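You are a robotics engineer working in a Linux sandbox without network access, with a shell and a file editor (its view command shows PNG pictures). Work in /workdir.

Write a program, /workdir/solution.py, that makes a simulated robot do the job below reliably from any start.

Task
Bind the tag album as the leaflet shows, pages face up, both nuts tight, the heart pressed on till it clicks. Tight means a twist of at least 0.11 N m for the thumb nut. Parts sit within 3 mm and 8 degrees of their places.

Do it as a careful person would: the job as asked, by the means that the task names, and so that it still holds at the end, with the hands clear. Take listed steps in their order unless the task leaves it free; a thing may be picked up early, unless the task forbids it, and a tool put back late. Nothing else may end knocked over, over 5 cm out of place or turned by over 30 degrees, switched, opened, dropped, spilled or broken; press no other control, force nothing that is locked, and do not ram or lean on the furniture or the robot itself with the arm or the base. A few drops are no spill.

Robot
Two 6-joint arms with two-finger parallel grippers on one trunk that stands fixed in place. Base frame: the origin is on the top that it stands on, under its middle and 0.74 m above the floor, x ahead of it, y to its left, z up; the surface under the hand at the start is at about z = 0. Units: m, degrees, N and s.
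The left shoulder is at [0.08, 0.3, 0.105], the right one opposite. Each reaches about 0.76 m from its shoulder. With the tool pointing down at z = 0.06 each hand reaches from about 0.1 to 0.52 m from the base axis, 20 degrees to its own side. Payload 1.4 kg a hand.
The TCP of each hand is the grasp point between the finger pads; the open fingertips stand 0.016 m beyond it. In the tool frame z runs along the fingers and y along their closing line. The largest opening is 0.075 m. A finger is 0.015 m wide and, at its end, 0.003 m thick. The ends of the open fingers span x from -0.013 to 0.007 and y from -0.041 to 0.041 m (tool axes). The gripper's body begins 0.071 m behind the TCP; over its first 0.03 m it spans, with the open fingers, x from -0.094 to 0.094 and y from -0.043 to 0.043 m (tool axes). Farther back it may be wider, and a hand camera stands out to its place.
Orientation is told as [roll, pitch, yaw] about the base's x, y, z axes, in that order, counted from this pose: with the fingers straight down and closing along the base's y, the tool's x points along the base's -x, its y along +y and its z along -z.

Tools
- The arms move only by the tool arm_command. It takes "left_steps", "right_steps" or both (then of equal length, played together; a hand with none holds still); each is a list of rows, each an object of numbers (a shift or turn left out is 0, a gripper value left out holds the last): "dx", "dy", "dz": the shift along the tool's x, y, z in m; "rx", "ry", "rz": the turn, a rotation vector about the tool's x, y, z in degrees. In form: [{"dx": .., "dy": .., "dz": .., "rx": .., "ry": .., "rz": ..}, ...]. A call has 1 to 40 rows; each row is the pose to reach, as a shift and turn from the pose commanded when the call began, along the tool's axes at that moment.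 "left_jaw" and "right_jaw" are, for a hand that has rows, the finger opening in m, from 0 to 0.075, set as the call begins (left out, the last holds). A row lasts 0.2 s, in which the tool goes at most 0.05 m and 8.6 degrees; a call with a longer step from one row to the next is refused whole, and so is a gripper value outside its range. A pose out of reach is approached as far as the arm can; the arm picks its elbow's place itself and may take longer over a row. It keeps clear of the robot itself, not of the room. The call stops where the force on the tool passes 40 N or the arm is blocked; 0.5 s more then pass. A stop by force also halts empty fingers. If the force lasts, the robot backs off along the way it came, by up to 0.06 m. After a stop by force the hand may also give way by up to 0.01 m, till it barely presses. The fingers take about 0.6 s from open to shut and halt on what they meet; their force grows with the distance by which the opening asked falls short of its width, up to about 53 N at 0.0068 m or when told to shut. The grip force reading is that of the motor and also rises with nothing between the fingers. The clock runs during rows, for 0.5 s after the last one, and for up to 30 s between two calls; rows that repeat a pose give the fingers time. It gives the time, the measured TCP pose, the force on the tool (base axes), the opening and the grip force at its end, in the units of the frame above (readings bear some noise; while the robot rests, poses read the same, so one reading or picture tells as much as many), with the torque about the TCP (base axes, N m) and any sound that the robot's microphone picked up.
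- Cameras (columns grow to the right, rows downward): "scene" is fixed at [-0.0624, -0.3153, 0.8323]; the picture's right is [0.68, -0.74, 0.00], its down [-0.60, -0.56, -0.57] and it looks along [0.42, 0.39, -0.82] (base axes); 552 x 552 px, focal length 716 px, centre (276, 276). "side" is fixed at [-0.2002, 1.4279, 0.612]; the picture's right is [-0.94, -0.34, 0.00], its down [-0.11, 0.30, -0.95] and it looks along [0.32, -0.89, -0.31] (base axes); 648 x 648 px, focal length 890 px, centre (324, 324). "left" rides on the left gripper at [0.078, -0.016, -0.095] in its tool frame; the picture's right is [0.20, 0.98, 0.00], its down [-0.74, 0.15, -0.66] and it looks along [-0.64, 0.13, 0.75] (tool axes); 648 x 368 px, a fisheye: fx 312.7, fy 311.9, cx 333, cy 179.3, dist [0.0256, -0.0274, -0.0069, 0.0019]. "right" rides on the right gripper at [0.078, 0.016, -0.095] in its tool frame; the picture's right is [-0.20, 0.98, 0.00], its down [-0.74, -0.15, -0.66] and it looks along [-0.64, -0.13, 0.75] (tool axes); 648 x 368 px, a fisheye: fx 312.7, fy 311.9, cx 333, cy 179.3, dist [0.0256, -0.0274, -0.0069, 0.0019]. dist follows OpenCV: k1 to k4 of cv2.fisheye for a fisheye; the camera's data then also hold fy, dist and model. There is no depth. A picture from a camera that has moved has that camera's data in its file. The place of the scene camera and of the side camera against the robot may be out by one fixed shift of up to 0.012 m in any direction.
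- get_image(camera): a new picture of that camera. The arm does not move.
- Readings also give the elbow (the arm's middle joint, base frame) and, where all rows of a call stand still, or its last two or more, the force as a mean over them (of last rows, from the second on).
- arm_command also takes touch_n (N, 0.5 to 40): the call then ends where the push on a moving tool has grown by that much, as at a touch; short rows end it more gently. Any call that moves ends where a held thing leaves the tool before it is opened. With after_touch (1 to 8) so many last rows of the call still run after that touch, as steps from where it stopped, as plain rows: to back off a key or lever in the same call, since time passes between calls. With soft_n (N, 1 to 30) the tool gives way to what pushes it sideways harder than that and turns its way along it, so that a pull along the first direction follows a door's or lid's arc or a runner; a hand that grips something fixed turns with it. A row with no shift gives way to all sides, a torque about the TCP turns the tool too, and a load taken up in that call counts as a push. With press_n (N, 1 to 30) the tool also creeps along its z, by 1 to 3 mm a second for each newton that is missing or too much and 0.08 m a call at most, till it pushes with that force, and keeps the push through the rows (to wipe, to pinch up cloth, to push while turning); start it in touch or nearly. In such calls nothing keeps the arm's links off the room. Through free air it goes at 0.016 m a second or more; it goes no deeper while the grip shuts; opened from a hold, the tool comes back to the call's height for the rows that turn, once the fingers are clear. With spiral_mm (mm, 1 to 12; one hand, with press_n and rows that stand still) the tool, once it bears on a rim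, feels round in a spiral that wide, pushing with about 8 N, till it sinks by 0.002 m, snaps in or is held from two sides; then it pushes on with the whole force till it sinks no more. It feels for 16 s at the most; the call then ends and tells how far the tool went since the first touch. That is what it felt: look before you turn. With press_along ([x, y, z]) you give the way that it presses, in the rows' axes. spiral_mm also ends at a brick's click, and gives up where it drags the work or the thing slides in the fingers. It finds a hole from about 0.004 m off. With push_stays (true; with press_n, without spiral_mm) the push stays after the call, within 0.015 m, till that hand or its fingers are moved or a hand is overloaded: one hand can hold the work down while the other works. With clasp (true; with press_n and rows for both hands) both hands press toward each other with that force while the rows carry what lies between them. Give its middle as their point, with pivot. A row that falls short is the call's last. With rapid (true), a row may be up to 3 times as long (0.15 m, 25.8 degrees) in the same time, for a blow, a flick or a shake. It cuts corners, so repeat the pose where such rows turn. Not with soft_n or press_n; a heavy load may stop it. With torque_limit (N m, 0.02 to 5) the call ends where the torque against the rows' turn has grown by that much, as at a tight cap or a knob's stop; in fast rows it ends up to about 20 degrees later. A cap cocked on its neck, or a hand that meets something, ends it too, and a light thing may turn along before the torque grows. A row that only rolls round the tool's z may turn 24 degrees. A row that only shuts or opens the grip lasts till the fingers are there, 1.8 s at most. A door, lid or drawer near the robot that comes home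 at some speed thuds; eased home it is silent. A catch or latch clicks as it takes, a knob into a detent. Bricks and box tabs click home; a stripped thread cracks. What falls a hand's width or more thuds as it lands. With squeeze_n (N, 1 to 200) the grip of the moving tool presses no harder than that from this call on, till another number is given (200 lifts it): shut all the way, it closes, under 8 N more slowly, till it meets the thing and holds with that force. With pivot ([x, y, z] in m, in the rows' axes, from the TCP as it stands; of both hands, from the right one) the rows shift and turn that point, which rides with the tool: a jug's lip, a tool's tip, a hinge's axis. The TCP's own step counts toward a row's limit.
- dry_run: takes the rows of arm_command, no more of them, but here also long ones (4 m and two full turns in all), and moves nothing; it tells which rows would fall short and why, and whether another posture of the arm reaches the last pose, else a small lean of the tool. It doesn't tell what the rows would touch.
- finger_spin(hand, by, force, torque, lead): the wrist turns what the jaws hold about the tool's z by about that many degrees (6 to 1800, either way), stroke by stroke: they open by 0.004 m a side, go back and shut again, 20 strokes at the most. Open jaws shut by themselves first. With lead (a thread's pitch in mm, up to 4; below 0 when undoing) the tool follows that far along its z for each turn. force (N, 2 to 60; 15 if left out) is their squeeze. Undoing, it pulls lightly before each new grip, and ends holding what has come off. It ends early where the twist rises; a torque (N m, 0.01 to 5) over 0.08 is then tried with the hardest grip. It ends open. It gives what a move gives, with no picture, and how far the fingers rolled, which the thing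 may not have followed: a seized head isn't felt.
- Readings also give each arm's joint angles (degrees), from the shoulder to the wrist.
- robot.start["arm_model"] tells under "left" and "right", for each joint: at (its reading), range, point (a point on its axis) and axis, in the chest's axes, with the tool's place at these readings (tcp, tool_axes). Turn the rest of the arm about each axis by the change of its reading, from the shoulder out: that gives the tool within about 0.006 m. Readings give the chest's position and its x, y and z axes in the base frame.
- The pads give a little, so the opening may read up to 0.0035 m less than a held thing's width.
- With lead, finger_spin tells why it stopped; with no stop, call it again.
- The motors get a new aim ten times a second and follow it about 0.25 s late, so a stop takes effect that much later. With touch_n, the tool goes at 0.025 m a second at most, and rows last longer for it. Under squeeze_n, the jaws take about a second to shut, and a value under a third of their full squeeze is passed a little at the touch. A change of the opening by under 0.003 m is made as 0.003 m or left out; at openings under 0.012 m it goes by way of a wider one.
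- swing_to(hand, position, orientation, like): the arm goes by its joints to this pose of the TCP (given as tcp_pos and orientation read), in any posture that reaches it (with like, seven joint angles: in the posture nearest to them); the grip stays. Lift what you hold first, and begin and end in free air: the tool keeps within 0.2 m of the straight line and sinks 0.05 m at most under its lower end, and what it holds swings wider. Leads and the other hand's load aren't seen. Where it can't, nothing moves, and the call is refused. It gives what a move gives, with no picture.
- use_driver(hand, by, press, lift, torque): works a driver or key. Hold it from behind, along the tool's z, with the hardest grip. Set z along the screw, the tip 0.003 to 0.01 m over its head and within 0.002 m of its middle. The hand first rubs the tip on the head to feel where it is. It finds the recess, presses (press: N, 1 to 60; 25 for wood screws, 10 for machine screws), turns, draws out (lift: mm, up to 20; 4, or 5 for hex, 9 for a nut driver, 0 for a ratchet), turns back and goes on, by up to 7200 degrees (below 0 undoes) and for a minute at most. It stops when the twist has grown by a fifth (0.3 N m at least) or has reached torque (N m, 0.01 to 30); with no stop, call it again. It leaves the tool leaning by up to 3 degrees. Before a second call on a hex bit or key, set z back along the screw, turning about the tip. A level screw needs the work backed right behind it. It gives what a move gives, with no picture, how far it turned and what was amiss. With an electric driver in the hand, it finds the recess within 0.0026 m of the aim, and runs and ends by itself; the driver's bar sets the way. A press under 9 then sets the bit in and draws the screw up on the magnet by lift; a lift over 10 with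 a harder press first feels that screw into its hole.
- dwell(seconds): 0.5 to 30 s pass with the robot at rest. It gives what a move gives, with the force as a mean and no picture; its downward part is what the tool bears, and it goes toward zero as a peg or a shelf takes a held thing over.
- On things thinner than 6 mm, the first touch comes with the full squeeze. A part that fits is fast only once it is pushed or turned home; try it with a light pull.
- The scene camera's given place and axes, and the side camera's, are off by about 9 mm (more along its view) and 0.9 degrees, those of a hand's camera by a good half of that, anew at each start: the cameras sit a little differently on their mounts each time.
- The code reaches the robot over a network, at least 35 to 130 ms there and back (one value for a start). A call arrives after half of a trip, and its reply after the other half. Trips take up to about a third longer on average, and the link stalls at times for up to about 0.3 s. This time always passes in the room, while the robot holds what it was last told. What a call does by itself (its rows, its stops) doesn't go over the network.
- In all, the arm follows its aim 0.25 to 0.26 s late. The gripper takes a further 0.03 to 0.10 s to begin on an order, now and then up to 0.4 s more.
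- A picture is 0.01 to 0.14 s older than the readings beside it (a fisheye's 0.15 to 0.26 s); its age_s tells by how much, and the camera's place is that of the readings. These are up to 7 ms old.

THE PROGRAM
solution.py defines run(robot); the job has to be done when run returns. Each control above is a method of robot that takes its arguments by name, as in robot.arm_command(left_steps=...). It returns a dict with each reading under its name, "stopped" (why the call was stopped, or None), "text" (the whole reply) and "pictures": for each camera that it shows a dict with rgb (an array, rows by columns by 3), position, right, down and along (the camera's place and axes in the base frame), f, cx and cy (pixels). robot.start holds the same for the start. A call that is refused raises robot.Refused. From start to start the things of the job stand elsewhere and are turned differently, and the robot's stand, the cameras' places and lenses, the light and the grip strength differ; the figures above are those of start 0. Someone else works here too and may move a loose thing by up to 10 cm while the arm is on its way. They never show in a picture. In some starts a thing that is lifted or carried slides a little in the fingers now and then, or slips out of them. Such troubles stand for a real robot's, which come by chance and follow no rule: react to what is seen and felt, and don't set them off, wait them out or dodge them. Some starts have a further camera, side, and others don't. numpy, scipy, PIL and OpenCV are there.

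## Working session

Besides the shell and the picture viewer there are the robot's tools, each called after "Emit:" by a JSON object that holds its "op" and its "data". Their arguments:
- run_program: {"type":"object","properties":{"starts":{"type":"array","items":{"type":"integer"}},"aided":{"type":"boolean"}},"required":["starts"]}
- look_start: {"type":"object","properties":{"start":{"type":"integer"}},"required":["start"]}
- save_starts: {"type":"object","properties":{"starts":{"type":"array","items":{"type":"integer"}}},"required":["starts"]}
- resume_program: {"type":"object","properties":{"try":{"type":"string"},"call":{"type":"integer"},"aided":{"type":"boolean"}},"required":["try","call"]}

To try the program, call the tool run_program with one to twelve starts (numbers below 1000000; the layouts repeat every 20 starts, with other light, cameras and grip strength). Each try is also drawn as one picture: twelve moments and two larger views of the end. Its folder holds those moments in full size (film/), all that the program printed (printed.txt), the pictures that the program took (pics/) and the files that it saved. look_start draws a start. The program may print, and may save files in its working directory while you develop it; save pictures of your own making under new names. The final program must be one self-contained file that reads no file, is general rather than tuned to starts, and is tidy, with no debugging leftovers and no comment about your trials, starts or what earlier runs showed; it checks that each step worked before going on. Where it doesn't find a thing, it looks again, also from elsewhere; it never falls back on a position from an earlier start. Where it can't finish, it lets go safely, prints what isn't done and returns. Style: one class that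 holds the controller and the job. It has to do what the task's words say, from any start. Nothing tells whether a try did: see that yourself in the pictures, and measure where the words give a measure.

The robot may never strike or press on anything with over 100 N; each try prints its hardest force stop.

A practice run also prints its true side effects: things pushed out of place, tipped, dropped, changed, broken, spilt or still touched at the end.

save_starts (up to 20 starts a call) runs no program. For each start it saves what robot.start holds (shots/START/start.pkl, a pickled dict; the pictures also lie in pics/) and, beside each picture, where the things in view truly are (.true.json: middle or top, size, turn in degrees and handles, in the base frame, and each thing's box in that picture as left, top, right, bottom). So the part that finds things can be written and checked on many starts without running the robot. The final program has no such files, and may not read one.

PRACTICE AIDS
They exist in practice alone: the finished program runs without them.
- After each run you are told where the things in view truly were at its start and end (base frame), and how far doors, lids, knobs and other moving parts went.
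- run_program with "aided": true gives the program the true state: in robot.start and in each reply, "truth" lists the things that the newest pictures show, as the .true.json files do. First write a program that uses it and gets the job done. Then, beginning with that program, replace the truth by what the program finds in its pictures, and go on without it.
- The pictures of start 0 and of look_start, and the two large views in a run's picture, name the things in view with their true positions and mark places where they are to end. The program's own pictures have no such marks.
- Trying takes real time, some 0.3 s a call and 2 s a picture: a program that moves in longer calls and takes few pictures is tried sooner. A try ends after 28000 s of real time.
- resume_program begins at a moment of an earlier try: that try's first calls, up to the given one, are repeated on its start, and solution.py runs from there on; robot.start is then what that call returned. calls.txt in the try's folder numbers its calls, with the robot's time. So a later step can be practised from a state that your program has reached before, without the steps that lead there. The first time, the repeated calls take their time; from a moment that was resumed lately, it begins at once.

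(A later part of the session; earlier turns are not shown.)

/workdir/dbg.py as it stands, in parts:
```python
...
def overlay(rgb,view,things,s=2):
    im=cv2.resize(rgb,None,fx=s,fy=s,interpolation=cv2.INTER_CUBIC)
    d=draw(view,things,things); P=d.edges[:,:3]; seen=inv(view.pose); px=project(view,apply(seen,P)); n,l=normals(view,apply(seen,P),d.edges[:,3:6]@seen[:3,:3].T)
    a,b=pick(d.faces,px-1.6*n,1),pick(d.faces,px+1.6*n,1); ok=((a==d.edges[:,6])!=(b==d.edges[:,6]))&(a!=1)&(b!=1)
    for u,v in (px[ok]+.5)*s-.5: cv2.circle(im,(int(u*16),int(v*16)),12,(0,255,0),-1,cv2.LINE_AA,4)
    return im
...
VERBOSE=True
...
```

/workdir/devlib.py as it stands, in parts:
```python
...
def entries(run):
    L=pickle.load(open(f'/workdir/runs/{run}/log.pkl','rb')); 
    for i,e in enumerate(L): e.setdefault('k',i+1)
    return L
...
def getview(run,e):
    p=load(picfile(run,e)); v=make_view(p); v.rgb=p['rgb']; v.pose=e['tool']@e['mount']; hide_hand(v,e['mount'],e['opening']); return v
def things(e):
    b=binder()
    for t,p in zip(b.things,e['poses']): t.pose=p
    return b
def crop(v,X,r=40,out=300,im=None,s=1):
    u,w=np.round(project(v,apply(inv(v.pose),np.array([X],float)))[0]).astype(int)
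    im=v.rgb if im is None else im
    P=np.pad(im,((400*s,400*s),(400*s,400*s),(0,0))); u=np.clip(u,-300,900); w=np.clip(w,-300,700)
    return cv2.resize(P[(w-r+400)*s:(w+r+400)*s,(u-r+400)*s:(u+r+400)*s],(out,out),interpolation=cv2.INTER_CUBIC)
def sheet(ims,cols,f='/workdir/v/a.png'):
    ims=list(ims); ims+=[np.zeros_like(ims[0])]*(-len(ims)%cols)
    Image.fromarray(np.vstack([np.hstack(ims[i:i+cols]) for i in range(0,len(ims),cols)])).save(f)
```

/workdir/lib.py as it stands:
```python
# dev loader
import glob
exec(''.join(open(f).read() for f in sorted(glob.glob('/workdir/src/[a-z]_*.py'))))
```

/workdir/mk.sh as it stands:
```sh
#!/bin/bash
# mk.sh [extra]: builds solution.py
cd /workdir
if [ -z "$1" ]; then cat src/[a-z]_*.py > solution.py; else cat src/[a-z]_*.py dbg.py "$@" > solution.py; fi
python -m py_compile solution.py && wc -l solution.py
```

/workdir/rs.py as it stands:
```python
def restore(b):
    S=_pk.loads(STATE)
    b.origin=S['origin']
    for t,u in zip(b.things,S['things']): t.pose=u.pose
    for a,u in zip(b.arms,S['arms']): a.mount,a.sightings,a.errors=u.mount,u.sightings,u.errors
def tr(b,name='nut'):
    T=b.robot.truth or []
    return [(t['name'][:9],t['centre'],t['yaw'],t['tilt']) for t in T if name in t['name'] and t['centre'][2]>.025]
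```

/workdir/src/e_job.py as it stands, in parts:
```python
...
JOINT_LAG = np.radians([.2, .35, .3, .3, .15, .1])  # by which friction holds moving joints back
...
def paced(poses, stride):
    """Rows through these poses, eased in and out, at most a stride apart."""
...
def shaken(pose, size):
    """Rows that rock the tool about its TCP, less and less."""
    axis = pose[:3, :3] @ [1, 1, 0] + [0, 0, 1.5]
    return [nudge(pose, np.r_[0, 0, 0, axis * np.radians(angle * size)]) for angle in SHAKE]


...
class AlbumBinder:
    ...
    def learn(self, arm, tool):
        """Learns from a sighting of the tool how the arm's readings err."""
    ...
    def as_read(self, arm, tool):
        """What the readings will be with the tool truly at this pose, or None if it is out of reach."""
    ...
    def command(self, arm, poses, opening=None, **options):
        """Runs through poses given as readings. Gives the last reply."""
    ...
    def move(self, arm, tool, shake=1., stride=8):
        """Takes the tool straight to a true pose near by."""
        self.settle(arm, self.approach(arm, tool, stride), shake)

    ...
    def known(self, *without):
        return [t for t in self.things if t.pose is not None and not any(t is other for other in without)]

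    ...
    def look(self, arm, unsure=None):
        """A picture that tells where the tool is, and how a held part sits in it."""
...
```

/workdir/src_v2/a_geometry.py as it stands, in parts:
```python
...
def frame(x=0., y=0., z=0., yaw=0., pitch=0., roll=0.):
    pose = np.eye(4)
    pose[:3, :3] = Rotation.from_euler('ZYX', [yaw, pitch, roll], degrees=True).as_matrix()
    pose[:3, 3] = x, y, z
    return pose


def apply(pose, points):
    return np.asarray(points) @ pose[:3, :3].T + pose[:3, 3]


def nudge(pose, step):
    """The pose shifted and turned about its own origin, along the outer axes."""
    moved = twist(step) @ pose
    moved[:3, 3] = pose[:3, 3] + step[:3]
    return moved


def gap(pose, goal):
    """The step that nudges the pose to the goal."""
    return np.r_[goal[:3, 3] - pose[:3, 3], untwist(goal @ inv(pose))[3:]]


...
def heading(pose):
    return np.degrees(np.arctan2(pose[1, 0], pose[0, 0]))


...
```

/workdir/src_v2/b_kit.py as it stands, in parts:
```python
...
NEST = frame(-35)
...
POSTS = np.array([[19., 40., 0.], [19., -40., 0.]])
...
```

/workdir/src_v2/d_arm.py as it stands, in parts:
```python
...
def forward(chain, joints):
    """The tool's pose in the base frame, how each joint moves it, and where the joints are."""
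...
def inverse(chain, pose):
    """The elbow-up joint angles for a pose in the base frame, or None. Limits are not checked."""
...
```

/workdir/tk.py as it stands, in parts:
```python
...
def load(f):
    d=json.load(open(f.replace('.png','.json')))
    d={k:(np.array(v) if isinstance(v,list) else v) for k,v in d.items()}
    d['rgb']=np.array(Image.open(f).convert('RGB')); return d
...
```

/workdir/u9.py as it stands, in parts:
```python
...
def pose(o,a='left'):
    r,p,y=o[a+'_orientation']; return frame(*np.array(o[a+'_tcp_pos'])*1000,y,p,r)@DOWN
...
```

```bash
cd /workdir; cat > lw.py <<'E'
from devlib import *
import sys,pickle
eul=lambda P:Rotation.from_matrix(P[:3,:3]).as_euler('ZYX',degrees=True).round(1)
for run in sys.argv[1:]:
    E=entries(run); C={n:(k,kw,o) for n,k,kw,o in pickle.load(open(f'runs/{run}/calls.pkl','rb'))}
    for a,b in zip(E,E[1:]):
        h=a['held']
        if h is None or h!=b['held'] or h>12 or a['poses'][h] is None: continue
        P,Q=a['poses'][h],b['poses'][h]; st=C[b['n']-1][1].get(a['arm']+'_steps',[{}])[-1]
        tx=-16 if h<9 else -35
        if abs(P[0,3]-tx)<3 and abs(P[1,3])<3 and P[2,3]<35 and st.get('dz',0)>.004:
            m=POSTS*[0,1,0] if h<9 else POSTS
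            H=apply(P,m); H=H[np.argsort(-H[:,1])]; G=apply(Q,m); G=G[np.argsort(-G[:,1])]
            print(run[-8:],b['n'],a['arm'][0],h,'holes',(H[:,:2]-apply(NEST,POSTS)[:,:2]).round(1).ravel(),'z %.1f cmd %.1f ->'%(P[2,3],st['dz']*1000),G[:,2].round(1),(G[:,:2]-apply(NEST,POSTS)[:,:2]).round(1).ravel(),'F',C[b['n']-1][2][a['arm']+'_force'][2])
E
python lw.py 031_start1 031_start4 031_start8 033_start2 033_start3 033_start6 033_start7 033_start15 | awk '!s[$1" "$4]++ || 1' | cut -c1-150
```

```text
1_start1 30 l 5 holes [-0.5  0.6 -0.4  0.6] z 32.0 cmd 23.8 -> [7.9 7.8] [-0.4  0.8 -0.4  0.8] F -1.3
1_start1 52 l 9 holes [-0.   0.1 -0.2  0.1] z 31.5 cmd 24.4 -> [19.2  8.9] [ 0.3 -0.3  0.4  0.3] F 2.5
1_start1 56 l 9 holes [-0.7  0.3 -0.9  0.3] z 17.9 cmd 10.5 -> [7.5 7.7] [0.5 0.5 0.5 0.5] F 0.4
1_start1 80 l 6 holes [-0.4  0.5 -0.5  0.5] z 32.2 cmd 17.7 -> [14.3 14.3] [-0.3  0.  -0.2  0. ] F -0.4
1_start1 102 l 10 holes [-0.4  0.8 -0.4  0.8] z 32.5 cmd 18.0 -> [14.4 14.3] [-0.1  0.8 -0.1  0.8] F -0.1
1_start1 128 l 7 holes [0.2 0.8 0.6 0.8] z 32.3 cmd 10.0 -> [31.1 30.7] [0.6 0.4 1.  0.4] F 3.6
1_start1 132 l 7 holes [0.7 0.4 0.5 0.5] z 30.0 cmd 7.3 -> [23.2 21.3] [ 0.8  1.7 -0.1  1.7] F 0.7
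1_start1 154 l 11 holes [-0.3  0.6 -0.2  0.6] z 31.9 cmd 10.6 -> [30. 30.] [ 0.3 -0.4  0.5 -0.4] F 3.5
1_start1 158 l 11 holes [ 1.  -0.4  0.8 -0.4] z 30.0 cmd 10.0 -> [30.2 30.2] [ 1.  -0.1  1.  -0.1] F 7.0
1_start1 162 l 11 holes [ 0.8 -0.3  1.1 -0.3] z 29.8 cmd 7.1 -> [21.  21.1] [0.4 0.7 0.4 0.7] F 3.7
1_start4 30 l 5 holes [-0.1  0.9  0.1  0.9] z 32.9 cmd 25.3 -> [ 6.5 10. ] [-0.3  0.7  0.4  0.8] F 1.2
1_start4 34 l 5 holes [ 0.2 -0.   0.4 -0. ] z 11.1 cmd 4.1 -> [6.6 8.1] [ 0.2  0.  -0.2  0. ] F -0.2
1_start4 68 l 9 holes [ 0.3 -0.2  0.2 -0.2] z 32.1 cmd 25.0 -> [7.3 7.2] [-0.7  0.4 -0.5  0.4] F 0.5
1_start4 90 l 6 holes [-0.2 -0.3 -0.2 -0.3] z 32.3 cmd 18.3 -> [15.1 14.4] [0.2 1.  0.6 1. ] F -0.3
1_start4 197 l 10 holes [-0.1  0.3 -0.1  0.3] z 31.6 cmd 17.6 -> [23.5 15.3] [ 0.4 -0.2  0.3  0.2] F 1.4
1_start4 201 l 10 holes [-0.2  0.4 -0.2  0.4] z 23.5 cmd 9.7 -> [14.3 14. ] [-0.3  0.2 -0.1  0.2] F 0.8
1_start4 227 l 7 holes [0.4 0.2 0.5 0.2] z 31.8 cmd 9.8 -> [21.3 21.9] [0.5 0.2 0.5 0.2] F -0.6
1_start4 261 l 11 holes [0.2 0.5 0.4 0.5] z 31.0 cmd 10.3 -> [28.6 30. ] [ 0.9 -0.4  1.2 -0.4] F 3.5
1_start4 265 l 11 holes [ 1.  -0.3  1.  -0.3] z 30.0 cmd 9.9 -> [30.2 30. ] [ 1.2 -0.3  1.2 -0.3] F 9.4
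1_start4 269 l 11 holes [ 1.  -0.2  1.1 -0.2] z 29.9 cmd 8.2 -> [21.2 21.3] [0.9 0.4 0.7 0.4] F 5.2
1_start4 294 r 8 holes [-0.2 -0.1  0.1 -0.1] z 34.0 cmd 4.8 -> [30.1 30.6] [ 1.  -0.1  0.7 -0.1] F -0.1
1_start8 31 r 5 holes [ 0.6 -0.1  0.  -0.1] z 33.2 cmd 25.1 -> [8.  8.3] [ 0.3 -0.   0.4 -0. ] F -0.3
1_start8 54 l 9 holes [-0.7  0.5 -0.9  0.5] z 30.5 cmd 24.0 -> [7.8 7.5] [ 0.1 -0.3 -0.3 -0.3] F 0.4
1_start8 81 r 6 holes [-0.4 -0.8 -0.5 -0.8] z 32.9 cmd 18.1 -> [15.1 14.7] [-0.1 -0.  -0.2 -0. ] F 0.2
1_start8 102 l 10 holes [-0.5 -0.3 -0.4 -0.3] z 32.8 cmd 18.2 -> [14.6 14.5] [ 0.5  0.6 -0.2  0.6] F -1.2
1_start8 127 r 7 holes [-0.1 -1.  -0.3 -1. ] z 32.0 cmd 10.8 -> [20.4 20.3] [0.7 0.1 0.4 0.1] F 0.3
1_start8 165 l 11 holes [ 0.3 -0.7  0.2 -0.7] z 32.1 cmd 11.0 -> [21.2 20.9] [-0.1  0.  -0.1  0. ] F 0.3
1_start8 210 r 12 holes [-0.6 -0.3 -0.6 -0.3] z 32.0 cmd 4.0 -> [28. 28.] [ 0.4 -0.6  0.4 -0.6] F -1.0
3_start2 28 l 5 holes [-0.3  0.5 -0.2  0.5] z 32.0 cmd 25.1 -> [6.3 9.9] [-0.6  0.5  0.5  0.6] F 0.0
3_start2 32 l 5 holes [ 0.3 -0.   0.2 -0. ] z 11.2 cmd 4.8 -> [5.5 7.9] [ 0.5 -0.1 -0.  -0. ] F 0.0
3_start2 52 l 9 holes [0.4 0.2 0.3 0.2] z 31.9 cmd 24.8 -> [16.9  8.6] [0.3 0.  0.  0.5] F 0.8
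3_start2 56 l 9 holes [-0.6 -0.  -0.8 -0. ] z 15.8 cmd 8.5 -> [8.4 8.3] [0.2 0.  0.1 0. ] F 0.4
3_start2 78 l 6 holes [-0.2 -0.1 -0.1 -0.1] z 32.2 cmd 18.1 -> [13.8 13.7] [0.2 0.4 0.3 0.4] F 0.7
3_start2 108 l 10 holes [-0.8 -0.1 -0.9 -0.1] z 31.8 cmd 16.1 -> [30.2 30.1] [ 1.  -1.5  1.2 -1.5] F 11.0
3_start2 112 l 10 holes [ 0.9 -1.4  1.1 -1.4] z 30.1 cmd 11.0 -> [30.  30.7] [ 2.1 -1.3  1.9 -1.3] F 5.4
3_start3 28 l 5 holes [-0.4  0.3 -0.5  0.3] z 32.5 cmd 24.7 -> [8.4 7.4] [-0.1  0.2 -0.   0.2] F -0.2
3_start3 50 l 9 holes [-0.8 -0.1 -0.6 -0.1] z 30.6 cmd 24.0 -> [7.7 7.6] [-0.2 -0.8 -0.6 -0.8] F -1.0
3_start3 74 l 6 holes [0.  1.  0.5 1. ] z 32.9 cmd 16.9 -> [13.3 18.8] [-0.7  0.5  0.1  0.7] F 0.0
3_start3 78 l 6 holes [0.3 0.2 0.3 0.2] z 20.6 cmd 5.9 -> [14.2 14.9] [ 0.1  0.1 -0.2  0.1] F -1.6
3_start3 116 l 10 holes [ 0.5 -0.1  0.3 -0.1] z 32.1 cmd 17.9 -> [14.3 14.2] [-0.2 -0.1 -0.2 -0.1] F 0.1
3_start3 149 r 7 holes [-0.3 -0.1 -0.3 -0.1] z 32.4 cmd 12.1 -> [30.7 31.1] [-0.2 -0.4 -0.4 -0.4] F 3.8
3_start3 153 r 7 holes [-0.  -0.6 -0.3 -0.6] z 31.1 cmd 11.2 -> [30.9 31.5] [-0.  -0.6 -0.2 -0.6] F 5.5
3_start3 157 r 7 holes [-0.  -0.7 -0.2 -0.6] z 31.2 cmd 10.8 -> [30.6 31.3] [ 0.2 -0.6  0.  -0.6] F 10.0
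3_start3 161 r 7 holes [ 0.3 -0.7  0.1 -0.7] z 31.1 cmd 10.0 -> [30.6 31.2] [ 0.3 -0.6  0.3 -0.6] F 11.5
3_start3 165 r 7 holes [ 0.3 -0.7  0.3 -0.7] z 31.0 cmd 9.1 -> [30.7 31.6] [ 0.4 -0.9  0.3 -0.9] F 14.7
3_start6 31 r 5 holes [ 0.7 -0.6  0.6 -0.6] z 32.7 cmd 24.8 -> [30.2 30.5] [ 0.9 -0.4  0.8 -0.4] F 8.2
3_start6 35 r 5 holes [ 0.9 -0.5  0.7 -0.5] z 30.4 cmd 23.5 -> [29.8 30.3] [ 1.  -0.5  0.7 -0.5] F 16.6
3_start6 39 r 5 holes [ 0.9 -0.5  0.7 -0.5] z 30.2 cmd 22.5 -> [3.8 4.3] [ 0.3 -0.5  0.3 -0.5] F 12.5
3_start6 62 l 9 holes [ 0.1 -0.1 -0.  -0.1] z 31.9 cmd 23.8 -> [7.4 7.7] [-0.5 -0.4 -0.4 -0.4] F 0.7
3_start7 36 l 5 holes [-0.4  0.6 -0.2  0.6] z 31.5 cmd 25.1 -> [5.3 9.5] [0.3 0.4 0.9 0.5] F 0.6
3_start7 40 l 5 holes [0.2 0.5 0.4 0.5] z 12.2 cmd 6.0 -> [5.1 6.1] [-0.1  0.3 -0.6  0.3] F 0.2
3_start7 74 l 9 holes [-0.2  0.1 -0.5  0.1] z 30.5 cmd 24.0 -> [8.3 7.8] [-0.3  0.2 -0.5  0.2] F -0.2
3_start7 97 r 6 holes [ 0.2 -0.7 -0.2 -0.7] z 33.2 cmd 17.9 -> [30.9 31.5] [ 0.6 -0.2  0.1 -0.2] F 4.9
3_start7 101 r 6 holes [ 0.5 -0.3  0.2 -0.3] z 31.3 cmd 16.5 -> [30.8 31.7] [ 0.6 -0.3  0.2 -0.3] F 9.5
3_start7 105 r 6 holes [ 0.4 -0.5  0.1 -0.5] z 31.5 cmd 15.9 -> [31.  31.7] [ 0.4 -0.4  0.2 -0.4] F 14.4
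3_start7 109 r 6 holes [ 0.5 -0.5  0.2 -0.5] z 31.3 cmd 15.1 -> [30.5 31.1] [ 0.7 -0.2  0.3 -0.2] F 19.5
3_start7 113 r 6 holes [ 0.7 -0.4  0.2 -0.4] z 31.0 cmd 13.8 -> [28.6 27.3] [0.7 0.3 0.3 0.3] F 23.1
_start15 38 r 5 holes [-0.7 -0.3 -0.4 -0.3] z 32.5 cmd 25.1 -> [30.3 31.1] [0.1 0.2 0.  0.2] F 9.9
_start15 42 r 5 holes [0.2 0.  0.  0. ] z 31.1 cmd 22.2 -> [3.7 7.1] [ 0.  -1.2 -0.2 -1.1] F 7.4
```

```bash
cd /workdir; python - <<'E'
from devlib import *
o=[]
for run,ns in (('033_start3',(170,187)),('033_start7',(116,132)),('033_start15',(30,40))):
  E={e['n']:e for e in entries(run)}
  for n in ns:
    e=E[n]; v=getview(run,e); b=things(e)
    X=[-16,0,28]
    for im,s in ((None,1),(overlay(v.rgb,v,b.known(),3),3)):
        c=crop(v,X,125,400,im,s).copy(); cv2.putText(c,run[-6:]+' '+str(n),(5,20),0,.7,(255,0,0),2); o.append(c)
sheet(o,4)
E
```

```text
(no output)
```

View /workdir/v/a.png

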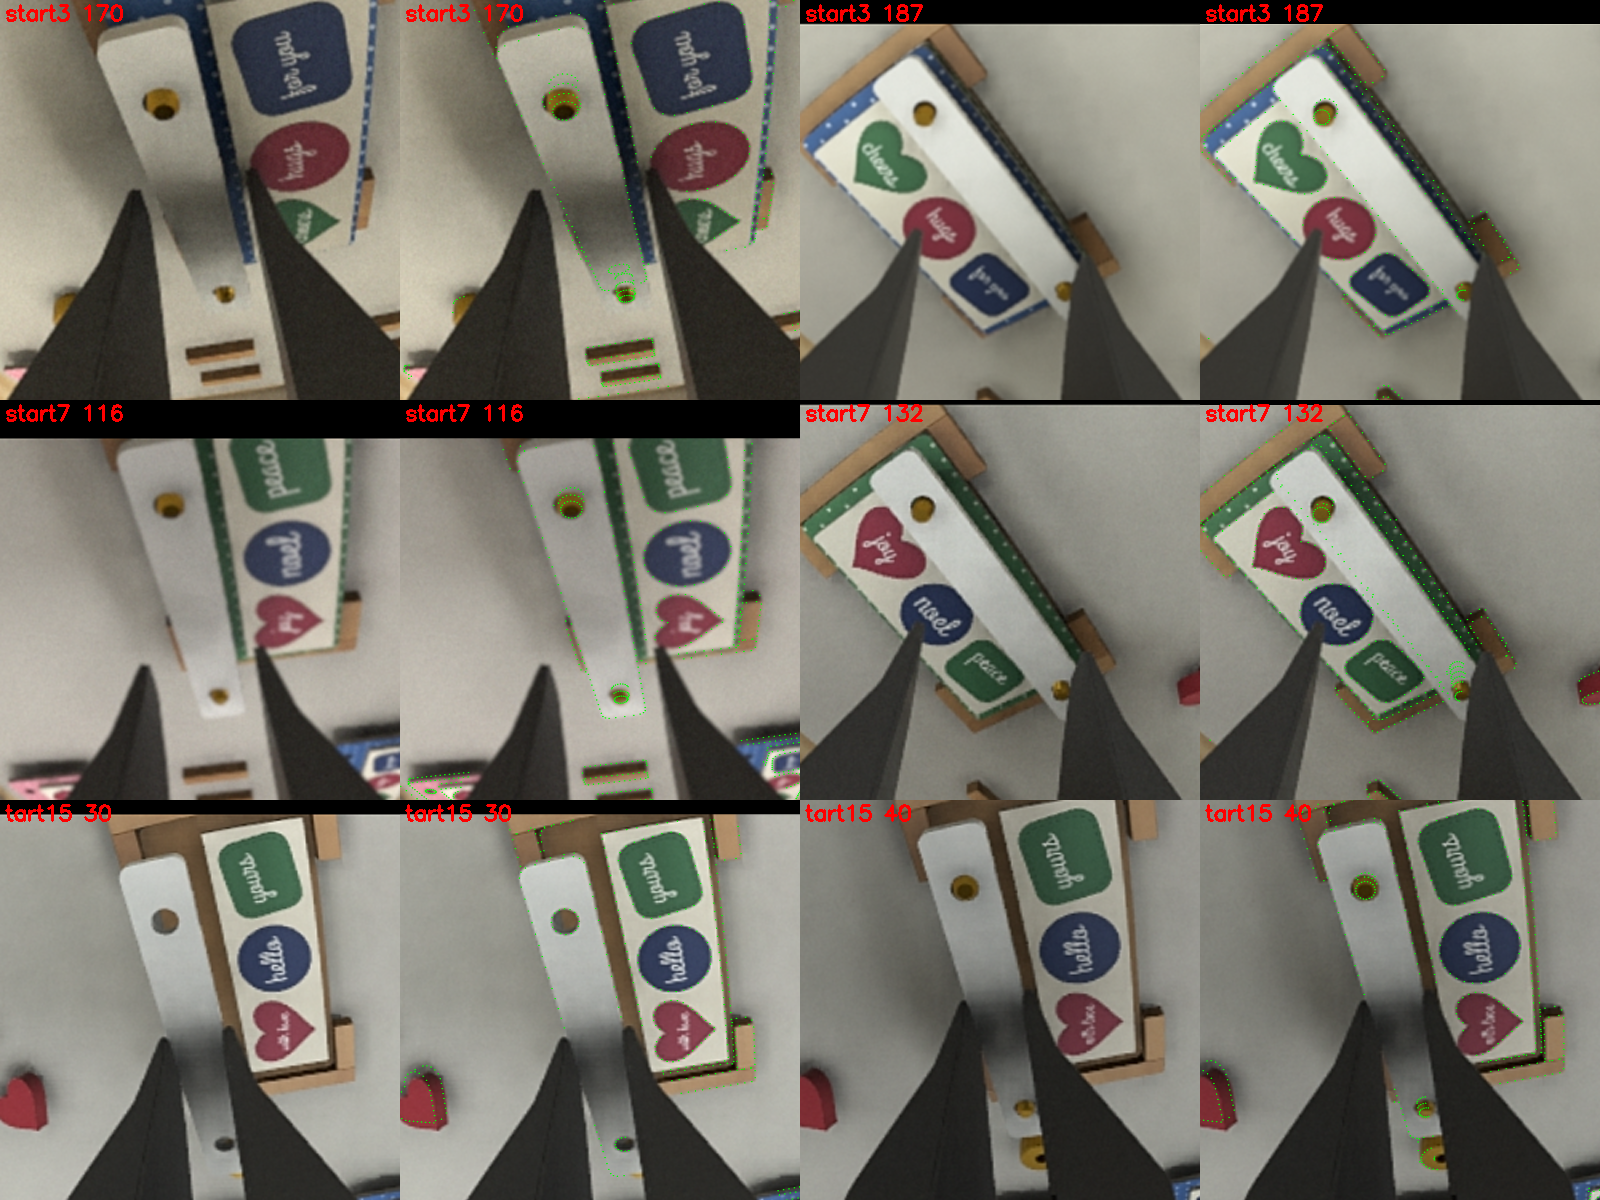

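```bash
cd /workdir; cat > st2.sh <<'E'
#!/bin/bash
# st2.sh RUN CALL ex.py : debug build with the state at a look of an earlier run inlined
cd /workdir; python - $1 $2 > /tmp/state_inline.py <<'P'
import sys,pickle
run,n=sys.argv[1],int(sys.argv[2])
S=pickle.load(open(f'runs/{run}/state.pkl','rb')); L=[e for e in pickle.load(open(f'runs/{run}/log.pkl','rb')) if e['n']<=n]
e=L[-1]
for t,p in zip(S['things'],e['poses']): t.pose=p
print('STATE=%r'%pickle.dumps(S)); print('LOOKS=%r'%pickle.dumps([{k:x[k] for k in('arm','tool','read','joints','held','grip','ok')} for x in L]))
P
cat rs.py rs2.py > /tmp/rs_all.py; ./mk.sh /tmp/state_inline.py /tmp/rs_all.py $3
E
chmod +x st2.sh; cat > rs2.py <<'E'
def restore2(b):
    restore(b); L=_pk.loads(LOOKS)
    for a in b.arms:
        a.sightings=[]; read,joints=a.read,a.joints
        for e in L:
            if e['arm']==a.name and e['ok']: a.read,a.joints=e['read'],e['joints']; b.learn(a,e['tool'])
        a.read,a.joints=read,joints
        if L[-1]['arm']==a.name and L[-1]['held'] is not None: a.held=b.things[L[-1]['held']]; a.grip=L[-1]['grip']; a.source=a.held.stands[0]
E
cat > ex12.py <<'E'
def sway(kind,A,k):
    if kind=='circle': a=np.radians(60*k); return np.r_[A*np.cos(a),A*np.sin(a),0,0,0,0]
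    if kind=='rose': a=np.radians(15*k); r=A*np.sin(np.pi*(k+.5)/2)*1.41; return np.r_[r*np.cos(a),r*np.sin(a),0,0,0,0]
    if kind=='fast': a=np.radians(160*k); return np.r_[A*np.cos(a),A*np.sin(a),0,0,0,0]
    if kind=='mix': a=np.radians(144*k); return np.r_[A*np.cos(a),A*np.sin(a),0,0,0,np.radians(1)*np.sin(k*1.3)]
    return np.zeros(6)
def main(b):
    global VERBOSE
    restore2(b); VERBOSE=False
    arm=[a for a in b.arms if a.held][0]; part=arm.held
    at=lambda x,y,z: frame(-16+x,y,z,round(heading(part.pose)/180)*180) if part.width<20 else frame(-35+x,y,z)
    for kind,A in (('none',0),('circle',1.5),('rose',1.5),('fast',2),('mix',2)):
        res=[]
        for a in np.radians(np.arange(0,360,45)+10):
            x,y=1.3*np.cos(a),1.3*np.sin(a)
            b.command(arm,paced([arm.aim,b.as_read(arm,at(0,0,33.5)@arm.grip)],2)+shaken(b.as_read(arm,at(0,0,33.5)@arm.grip),.5))
            top,low=b.as_read(arm,at(x,y,33.5)@arm.grip),b.as_read(arm,at(x,y,26)@arm.grip)
            rows=[top]*2+[nudge(nudge(top,gap(top,low)*min(1,k/10)),sway(kind,A,k)*min(1,(22-k)/5,(k+1)/2)) for k in range(23)]
            r=b.command(arm,rows); b.look(arm)
            H=apply(part.pose,part.marks)
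            print(kind,'off',np.round([x,y],1),'z',H[:,2].round(1),'xy',(part.pose[:2,3]-at(0,0,0)[:2,3]).round(1),'F',r[arm.name+'_force'][2],[t['centre'] for t in b.robot.truth if 'back' in t['name']]); res.append(H[:,2].max()<29)
        print('==',kind,sum(res))
E
./st2.sh 033_start3 147 ex12.py
```

```text
1470 solution.py
```

Emit:
{"op": "resume_program", "data": {"try": "033_start3", "call": 147, "aided": true}}

```text
start 3: the program ran to its end; ended at 591 s after 66 calls; force stops 0; side effects: album strip is still touched; picture: runs/034_start3/film.png
truly, at the start (base frame, m): spine strip middle [0.257, -0.045, 0.021], turned 0.0 degrees; album page middle [0.327, 0.27, 0.022], turned -90.0 degrees; spine strip middle [0.257, -0.091, 0.021], turned 0.0 degrees; album page middle [0.227, 0.27, 0.022], turned -90.0 degrees; spine strip middle [0.257, -0.137, 0.021], turned 0.0 degrees; album page middle [0.422, 0.27, 0.022], turned -90.0 degrees; spine strip middle [0.257, -0.183, 0.021], turned 0.0 degrees; album front cover middle [0.417, -0.125, 0.023], turned -90.0 degrees; thumb nut middle [0.38, 0.162, 0.017], turned -80.0 degrees; thumb nut middle [0.341, -0.091, 0.017], turned 103.0 degrees; heart brad middle [0.46, 0.146, 0.018], turned -24.0 degrees; folded teal t-shirt middle [0.282, -0.334, 0.03], turned -89.0 degrees; folded teal t-shirt middle [0.288, -0.329, 0.01], turned -91.0 degrees; yellow t-shirt middle [0.314, 0.483, 0.037], its own corners (two of the hem, then the upper outer ends) [[0.328, 0.434, 0.005], [0.268, 0.452, 0.006], [0.227, 0.481, 0.005], [0.327, 0.518, 0.006]], the middle of its top edge [0.268, 0.465, 0.051], 18% lying open; t-shirt basket middle [0.302, 0.48, 0.033], turned 0.0 degrees;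 album kit board middle [0.322, 0.07, 0.01], turned -90.0 degrees
truly, at the end (base frame, m): spine strip middle [0.307, 0.071, 0.015], turned -90.0 degrees; album page middle [0.288, 0.07, 0.021], turned -90.0 degrees; spine strip middle [0.307, 0.07, 0.022], turned -90.0 degrees; album page middle [0.288, 0.071, 0.028], turned -90.0 degrees; spine strip middle [0.307, 0.071, 0.042], turned 90.0 degrees; album page middle [0.422, 0.27, 0.022], turned -90.0 degrees; spine strip middle [0.257, -0.183, 0.021], turned 0.0 degrees; album front cover middle [0.417, -0.125, 0.023], turned -90.0 degrees; thumb nut middle [0.38, 0.162, 0.017], turned -80.0 degrees; thumb nut middle [0.341, -0.091, 0.017], turned 103.0 degrees; heart brad middle [0.46, 0.146, 0.018], turned -24.0 degrees; album back cover middle [0.288, 0.071, 0.029], turned -90.0 degrees; album kit board middle [0.322, 0.07, 0.01], turned -90.0 degrees; yellow t-shirt middle [0.314, 0.483, 0.037], its own corners (two of the hem, then the upper outer ends) [[0.328, 0.434, 0.005], [0.268, 0.452, 0.006], [0.227, 0.481, 0.005], [0.327, 0.518, 0.006]], the middle of its top edge [0.268, 0.465, 0.051], 18% lying open; t-shirt basket middle [0.302, 0.48, 0.033], turned 0.0 degrees; album leaflet middle [0.601, 0.063, 0.133], turned -90.0 degrees
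none off [1.3 0.2] z [31.4 30.7] xy [ 0.7 -0.5] F 2.1 [[0.287, 0.07, 0.029]]
none off [0.7 1.1] z [31.5 30.9] xy [ 0.6 -0.5] F 3.5 [[0.288, 0.071, 0.029]]
none off [-0.2  1.3] z [31.7 30.8] xy [ 0.5 -0.7] F 2.8 [[0.288, 0.071, 0.029]]
none off [-1.1  0.7] z [24.7 24.2] xy [ 0.1 -1. ] F -0.5 [[0.287, 0.071, 0.029]]
none off [-1.3 -0.2] z [23.6 22.8] xy [-0.2 -1.4] F 0.7 [[0.287, 0.071, 0.029]]
none off [-0.7 -1.1] z [24.  23.2] xy [-0.2 -1.8] F 1.1 [[0.287, 0.071, 0.029]]
none off [ 0.2 -1.3] z [26.1 26.4] xy [ 0.2 -1. ] F 0.1 [[0.287, 0.07, 0.029]]
none off [ 1.1 -0.7] z [31.5 30.9] xy [ 0.4 -0.9] F 2.3 [[0.288, 0.071, 0.029]]
== none 4
circle off [1.3 0.2] z [31.7 31. ] xy [ 0.4 -1.1] F 1.9 [[0.288, 0.071, 0.029]]
circle off [0.7 1.1] z [31.9 31.1] xy [ 0.2 -0.9] F 1.7 [[0.288, 0.071, 0.029]]
circle off [-0.2  1.3] z [31.3 30.8] xy [ 0.4 -0.6] F 2.1 [[0.288, 0.071, 0.029]]
circle off [-1.1  0.7] z [31.6 30.9] xy [-0.4 -0.8] F 0.7 [[0.288, 0.071, 0.029]]
circle off [-1.3 -0.2] z [31.9 31. ] xy [-0.3 -1. ] F 2.5 [[0.288, 0.071, 0.029]]
circle off [-0.7 -1.1] z [32.1 25.1] xy [ 0.1 -1.8] F 1.0 [[0.288, 0.071, 0.029]]
circle off [ 0.2 -1.3] z [26.6 22.5] xy [-0.2 -2.1] F 0.2 [[0.287, 0.07, 0.029]]
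circle off [ 1.1 -0.7] z [31.4 30.8] xy [ 0.2 -1.2] F 1.6 [[0.288, 0.071, 0.029]]
== circle 1
rose off [1.3 0.2] z [31.7 31. ] xy [ 0.1 -1.4] F 2.5 [[0.288, 0.071, 0.029]]
rose off [0.7 1.1] z [31.9 31.1] xy [ 0.  -1.7] F 2.0 [[0.288, 0.071, 0.029]]
rose off [-0.2  1.3] z [31.5 30.9] xy [ 0.  -1.5] F 2.5 [[0.288, 0.071, 0.029]]
rose off [-1.1  0.7] z [31.9 31. ] xy [-0.  -1.8] F 2.0 [[0.288, 0.071, 0.029]]
rose off [-1.3 -0.2] z [31.3 30.8] xy [-0.2 -1.3] F 1.5 [[0.288, 0.071, 0.029]]
Traceback (most recent call last):
  File "solution.py", line 1428, in run
    try: main(b)
         ~~~~^^^
  File "solution.py", line 1467, in main
    r=b.command(arm,rows); b.look(arm)
                           ~~~~~~^^^^^
  File "solution.py", line 1391, in look
    v=super().look(arm,unsure); ok=True; return v
  File "solution.py", line 898, in look
    self.check_grip(arm, view)
    ~~~~~~~~~~~~~~~^^^^^^^^^^^
  File "solution.py", line 905, in check_grip
    raise Setback(f'the {part.name} has shifted in the fingers')
<run_path>.Setback: the spine strip has shifted in the fingers [66]

cpu 8.698341502 t 591.4
```

```bash
cd /workdir; cat runs/034_start3/printed.txt | cut -c1-110
```

```text
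none off [1.3 0.2] z [31.4 30.7] xy [ 0.7 -0.5] F 2.1 [[0.287, 0.07, 0.029]]
none off [0.7 1.1] z [31.5 30.9] xy [ 0.6 -0.5] F 3.5 [[0.288, 0.071, 0.029]]
none off [-0.2  1.3] z [31.7 30.8] xy [ 0.5 -0.7] F 2.8 [[0.288, 0.071, 0.029]]
none off [-1.1  0.7] z [24.7 24.2] xy [ 0.1 -1. ] F -0.5 [[0.287, 0.071, 0.029]]
none off [-1.3 -0.2] z [23.6 22.8] xy [-0.2 -1.4] F 0.7 [[0.287, 0.071, 0.029]]
none off [-0.7 -1.1] z [24.  23.2] xy [-0.2 -1.8] F 1.1 [[0.287, 0.071, 0.029]]
none off [ 0.2 -1.3] z [26.1 26.4] xy [ 0.2 -1. ] F 0.1 [[0.287, 0.07, 0.029]]
none off [ 1.1 -0.7] z [31.5 30.9] xy [ 0.4 -0.9] F 2.3 [[0.288, 0.071, 0.029]]
== none 4
circle off [1.3 0.2] z [31.7 31. ] xy [ 0.4 -1.1] F 1.9 [[0.288, 0.071, 0.029]]
circle off [0.7 1.1] z [31.9 31.1] xy [ 0.2 -0.9] F 1.7 [[0.288, 0.071, 0.029]]
circle off [-0.2  1.3] z [31.3 30.8] xy [ 0.4 -0.6] F 2.1 [[0.288, 0.071, 0.029]]
circle off [-1.1  0.7] z [31.6 30.9] xy [-0.4 -0.8] F 0.7 [[0.288, 0.071, 0.029]]
circle off [-1.3 -0.2] z [31.9 31. ] xy [-0.3 -1. ] F 2.5 [[0.288, 0.071, 0.029]]
circle off [-0.7 -1.1] z [32.1 25.1] xy [ 0.1 -1.8] F 1.0 [[0.288, 0.071, 0.029]]
circle off [ 0.2 -1.3] z [26.6 22.5] xy [-0.2 -2.1] F 0.2 [[0.287, 0.07, 0.029]]
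circle off [ 1.1 -0.7] z [31.4 30.8] xy [ 0.2 -1.2] F 1.6 [[0.288, 0.071, 0.029]]
== circle 1
rose off [1.3 0.2] z [31.7 31. ] xy [ 0.1 -1.4] F 2.5 [[0.288, 0.071, 0.029]]
rose off [0.7 1.1] z [31.9 31.1] xy [ 0.  -1.7] F 2.0 [[0.288, 0.071, 0.029]]
rose off [-0.2  1.3] z [31.5 30.9] xy [ 0.  -1.5] F 2.5 [[0.288, 0.071, 0.029]]
rose off [-1.1  0.7] z [31.9 31. ] xy [-0.  -1.8] F 2.0 [[0.288, 0.071, 0.029]]
rose off [-1.3 -0.2] z [31.3 30.8] xy [-0.2 -1.3] F 1.5 [[0.288, 0.071, 0.029]]
Traceback (most recent call last):
  File "solution.py", line 1428, in run
    try: main(b)
         ~~~~^^^
  File "solution.py", line 1467, in main
    r=b.command(arm,rows); b.look(arm)
                           ~~~~~~^^^^^
  File "solution.py", line 1391, in look
    v=super().look(arm,unsure); ok=True; return v
  File "solution.py", line 898, in look
    self.check_grip(arm, view)
    ~~~~~~~~~~~~~~~^^^^^^^^^^^
  File "solution.py", line 905, in check_grip
    raise Setback(f'the {part.name} has shifted in the fingers')
<run_path>.Setback: the spine strip has shifted in the fingers [66]

cpu 8.698341502 t 591.4
```

```bash
cd /workdir; cat > ex12.py <<'E'
def main(b):
    global VERBOSE
    restore2(b); VERBOSE=False
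    arm=[a for a in b.arms if a.held][0]; part=arm.held
    at=lambda x,y,z: frame(-16+x,y,z,round(heading(part.pose)/180)*180) if part.width<20 else frame(-35+x,y,z)
    res={}
    for rep in range(7):
      for kind in ('plain','lag','shake','quick'):
        b.move(arm,at(0,0,33)@arm.grip,.6,2); b.look(arm); b.move(arm,at(0,0,33)@arm.grip,.6,2); b.look(arm); p0=part.pose[:3,3]-at(0,0,0)[:3,3]
        low=b.as_read(arm,at(0,0,24.5)@arm.grip); rows=paced([arm.aim,low],8 if kind=='quick' else 1.5)
        if kind=='lag':
            J=np.array([inverse(arm.chain,r) for r in (arm.aim,low)]); st=forward(arm.chain,J[0])[1]@(JOINT_LAG*np.tanh(np.degrees(J[1]-J[0])/.3))
            if rep==0: print('lag',st[:3],np.degrees(st[3:]),np.degrees(J[1]-J[0]))
            rows=[nudge(r,st) for r in rows]
        if kind=='shake':
            axis=low[:3,:3]@[1,1,0]+[0,0,1.5]; rows=[nudge(r,np.r_[0,0,0,axis*np.radians(.4*(-1)**k)]) for k,r in enumerate(paced([arm.aim,low],.8))]
        r=b.command(arm,rows+[low]*2); b.look(arm)
        H=apply(part.pose,part.marks)
        print(kind,'from',p0.round(1),'z',H[:,2].round(1),'xy',(part.pose[:2,3]-at(0,0,0)[:2,3]).round(1),'F',r[arm.name+'_force'][2],[t['centre'] for t in b.robot.truth if 'back' in t['name']]); res.setdefault(kind,[]).append(int(H[:,2].max()<29))
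    print(res)
E
./st2.sh 033_start3 147 ex12.py
```

```text
1468 solution.py
```

Emit:
{"op": "resume_program", "data": {"try": "033_start3", "call": 147, "aided": true}}

```text
start 3: the program ran to its end; ended at 690 s after 164 calls; force stops 0; side effects: album strip is still touched; picture: runs/035_start3/film.png
truly, at the start (base frame, m): spine strip middle [0.257, -0.045, 0.021], turned 0.0 degrees; album page middle [0.327, 0.27, 0.022], turned -90.0 degrees; spine strip middle [0.257, -0.091, 0.021], turned 0.0 degrees; album page middle [0.227, 0.27, 0.022], turned -90.0 degrees; spine strip middle [0.257, -0.137, 0.021], turned 0.0 degrees; album page middle [0.422, 0.27, 0.022], turned -90.0 degrees; spine strip middle [0.257, -0.183, 0.021], turned 0.0 degrees; album front cover middle [0.417, -0.125, 0.023], turned -90.0 degrees; thumb nut middle [0.38, 0.162, 0.017], turned -80.0 degrees; thumb nut middle [0.341, -0.091, 0.017], turned 103.0 degrees; heart brad middle [0.46, 0.146, 0.018], turned -24.0 degrees; folded teal t-shirt middle [0.282, -0.334, 0.03], turned -89.0 degrees; folded teal t-shirt middle [0.288, -0.329, 0.01], turned -91.0 degrees; yellow t-shirt middle [0.314, 0.483, 0.037], its own corners (two of the hem, then the upper outer ends) [[0.328, 0.434, 0.005], [0.268, 0.452, 0.006], [0.227, 0.481, 0.005], [0.327, 0.518, 0.006]], the middle of its top edge [0.268, 0.465, 0.051], 18% lying open; t-shirt basket middle [0.302, 0.48, 0.033], turned 0.0 degrees; album kit board middle [0.322, 0.07, 0.01], turned -90.0 degrees
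truly, at the end (base frame, m): spine strip middle [0.306, 0.071, 0.019], turned -90.0 degrees; album page middle [0.287, 0.071, 0.024], turned -90.0 degrees; spine strip middle [0.307, 0.071, 0.025], turned -90.0 degrees; album page middle [0.287, 0.072, 0.031], turned -90.0 degrees; spine strip middle [0.307, 0.074, 0.045], turned 90.0 degrees; album page middle [0.422, 0.27, 0.022], turned -90.0 degrees; spine strip middle [0.257, -0.183, 0.021], turned 0.0 degrees; album front cover middle [0.417, -0.125, 0.023], turned -90.0 degrees; thumb nut middle [0.38, 0.162, 0.017], turned -80.0 degrees; thumb nut middle [0.341, -0.091, 0.017], turned 103.0 degrees; heart brad middle [0.46, 0.146, 0.018], turned -24.0 degrees; album back cover middle [0.287, 0.072, 0.032], turned -90.0 degrees; album kit board middle [0.322, 0.07, 0.01], turned -90.0 degrees; yellow t-shirt middle [0.314, 0.483, 0.037], its own corners (two of the hem, then the upper outer ends) [[0.328, 0.434, 0.005], [0.268, 0.452, 0.006], [0.227, 0.481, 0.005], [0.327, 0.518, 0.006]], the middle of its top edge [0.268, 0.465, 0.051], 18% lying open; t-shirt basket middle [0.302, 0.48, 0.033], turned 0.0 degrees; album leaflet middle [0.601, 0.063, 0.133], turned -90.0 degrees
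 xy [-0.3 -0.6] F 2.3 [[0.288, 0.071, 0.029]]
shake from [ 0.3 -0.7 32.4] z [31.7 30.9] xy [-0.  -0.8] F 1.0 [[0.288, 0.071, 0.029]]
quick from [-0.2 -0.5 32.8] z [31.6 30.8] xy [ 0.1 -0.8] F 4.5 [[0.288, 0.071, 0.029]]
plain from [-0.  -0.5 31.7] z [31.5 30.8] xy [-0.2 -0.7] F 2.5 [[0.288, 0.071, 0.029]]
lag from [-0.5 -0.2 32.8] z [31.1 30.8] xy [-0.4 -0.5] F 1.9 [[0.288, 0.071, 0.029]]
shake from [-0.6 -0.4 33.3] z [31.3 30.9] xy [ 0.3 -0.8] F 2.1 [[0.288, 0.071, 0.029]]
quick from [ 0.  -0.5 34. ] z [31.8 31.9] xy [-0.2 -0.5] F 0.5 [[0.287, 0.071, 0.029]]
plain from [ 0.  -0.4 33.3] z [31.3 30.7] xy [ 0.  -0.9] F 3.9 [[0.288, 0.071, 0.029]]
lag from [ 0.1 -1.2 32.7] z [31.4 30.7] xy [ 0.2 -1. ] F 2.8 [[0.288, 0.071, 0.029]]
shake from [ 0.  -0.9 31.5] z [31.3 30.7] xy [-0.2 -0.9] F 1.3 [[0.287, 0.071, 0.029]]
quick from [ 0.  -1.1 33.2] z [31.7 31.6] xy [ 0.1 -0.7] F 0.3 [[0.287, 0.071, 0.029]]
plain from [-0.  -1.3 31.5] z [31.8 30.9] xy [-0.1 -1.3] F 3.3 [[0.287, 0.071, 0.029]]
lag from [ 0.6 -2.3 35.3] z [31.7 30.9] xy [ 0.2 -1.2] F 0.7 [[0.287, 0.071, 0.029]]
shake from [-0.  -1.2 31.5] z [31.6 30.9] xy [-0.  -1.2] F 1.2 [[0.287, 0.071, 0.029]]
quick from [-0.4 -1.1 32.2] z [31.4 30.8] xy [-0.5 -1. ] F 3.1 [[0.287, 0.071, 0.029]]
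plain from [-0.4 -1.5 33. ] z [31.1 30.6] xy [-0.5 -0.8] F 4.2 [[0.287, 0.071, 0.029]]
lag from [-0.5 -1.2 31.6] z [31.5 30.9] xy [-0.6 -1.1] F 5.4 [[0.287, 0.071, 0.029]]
shake from [-0.3 -1.1 31.4] z [31.2 30.8] xy [-0.3 -1. ] F 3.3 [[0.287, 0.071, 0.029]]
quick from [ 0.2 -2.1 32.3] z [31.6 30.9] xy [-0.2 -1.4] F 2.2 [[0.287, 0.071, 0.029]]
plain from [ 0.1 -1.8 31.7] z [31.6 30.8] xy [-0.1 -1.4] F 3.6 [[0.287, 0.071, 0.029]]
lag from [-0.1 -1.6 31.4] z [31.6 30.8] xy [-0.  -1.5] F 3.3 [[0.287, 0.071, 0.029]]
shake from [ 0.3 -2.7 32.2] z [31.2 30.6] xy [-0.  -1.3] F 3.6 [[0.287, 0.071, 0.029]]
Traceback (most recent call last):
  File "solution.py", line 1428, in run
    try: main(b)
         ~~~~^^^
  File "solution.py", line 1457, in main
    b.move(arm,at(0,0,33)@arm.grip,.6,2); b.look(arm); b.move(arm,at(0,0,33)@arm.grip,.6,2); b.look(arm); p0=part.pose[:3,3]-at(0,0,0)[:3,3]
                                          ~~~~~~^^^^^
  File "solution.py", line 1391, in look
    v=super().look(arm,unsure); ok=True; return v
  File "solution.py", line 895, in look
    raise Setback(f'the {arm.name} camera cannot make out the kit')
<run_path>.Setback: the right camera cannot make out the kit [164]

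cpu 27.598425713 t 690.0
```

```bash
cd /workdir; python - <<'E'
from devlib import *
o=[]
for run,ns in (('033_start3',(127,145,147)),('035_start3',(96,))):
  E={e['n']:e for e in entries(run)}
  for n in ns:
    n=min(E,key=lambda k:abs(k-n)); e=E[n]; v=getview(run,e); b=things(e); P=b.things[7].pose
    print(n,P[:3,3],v.pose[:3,3])
    ov=overlay(v.rgb,v,b.known(),5)
    for y in (44,-44):
      for im,s in ((None,1),(ov,5)):
        c=crop(v,apply(P,[0,y,4]),48,400,im,s).copy(); cv2.putText(c,run[-6:]+' '+str(n),(5,20),0,.7,(255,0,0),2); o.append(c)
sheet(o,4)
E
```

```text
126 [ -64.81 -207.03    8.  ] [-162.27 -189.93  101.01]
145 [-16.67   0.48  39.81] [-33.98 -96.98 134.1 ]
147 [-16.28  -0.07  32.44] [-32.91 -97.76 126.54]
96 [-15.93  -0.71  31.65] [ -32.27 -105.83  116.14]
```

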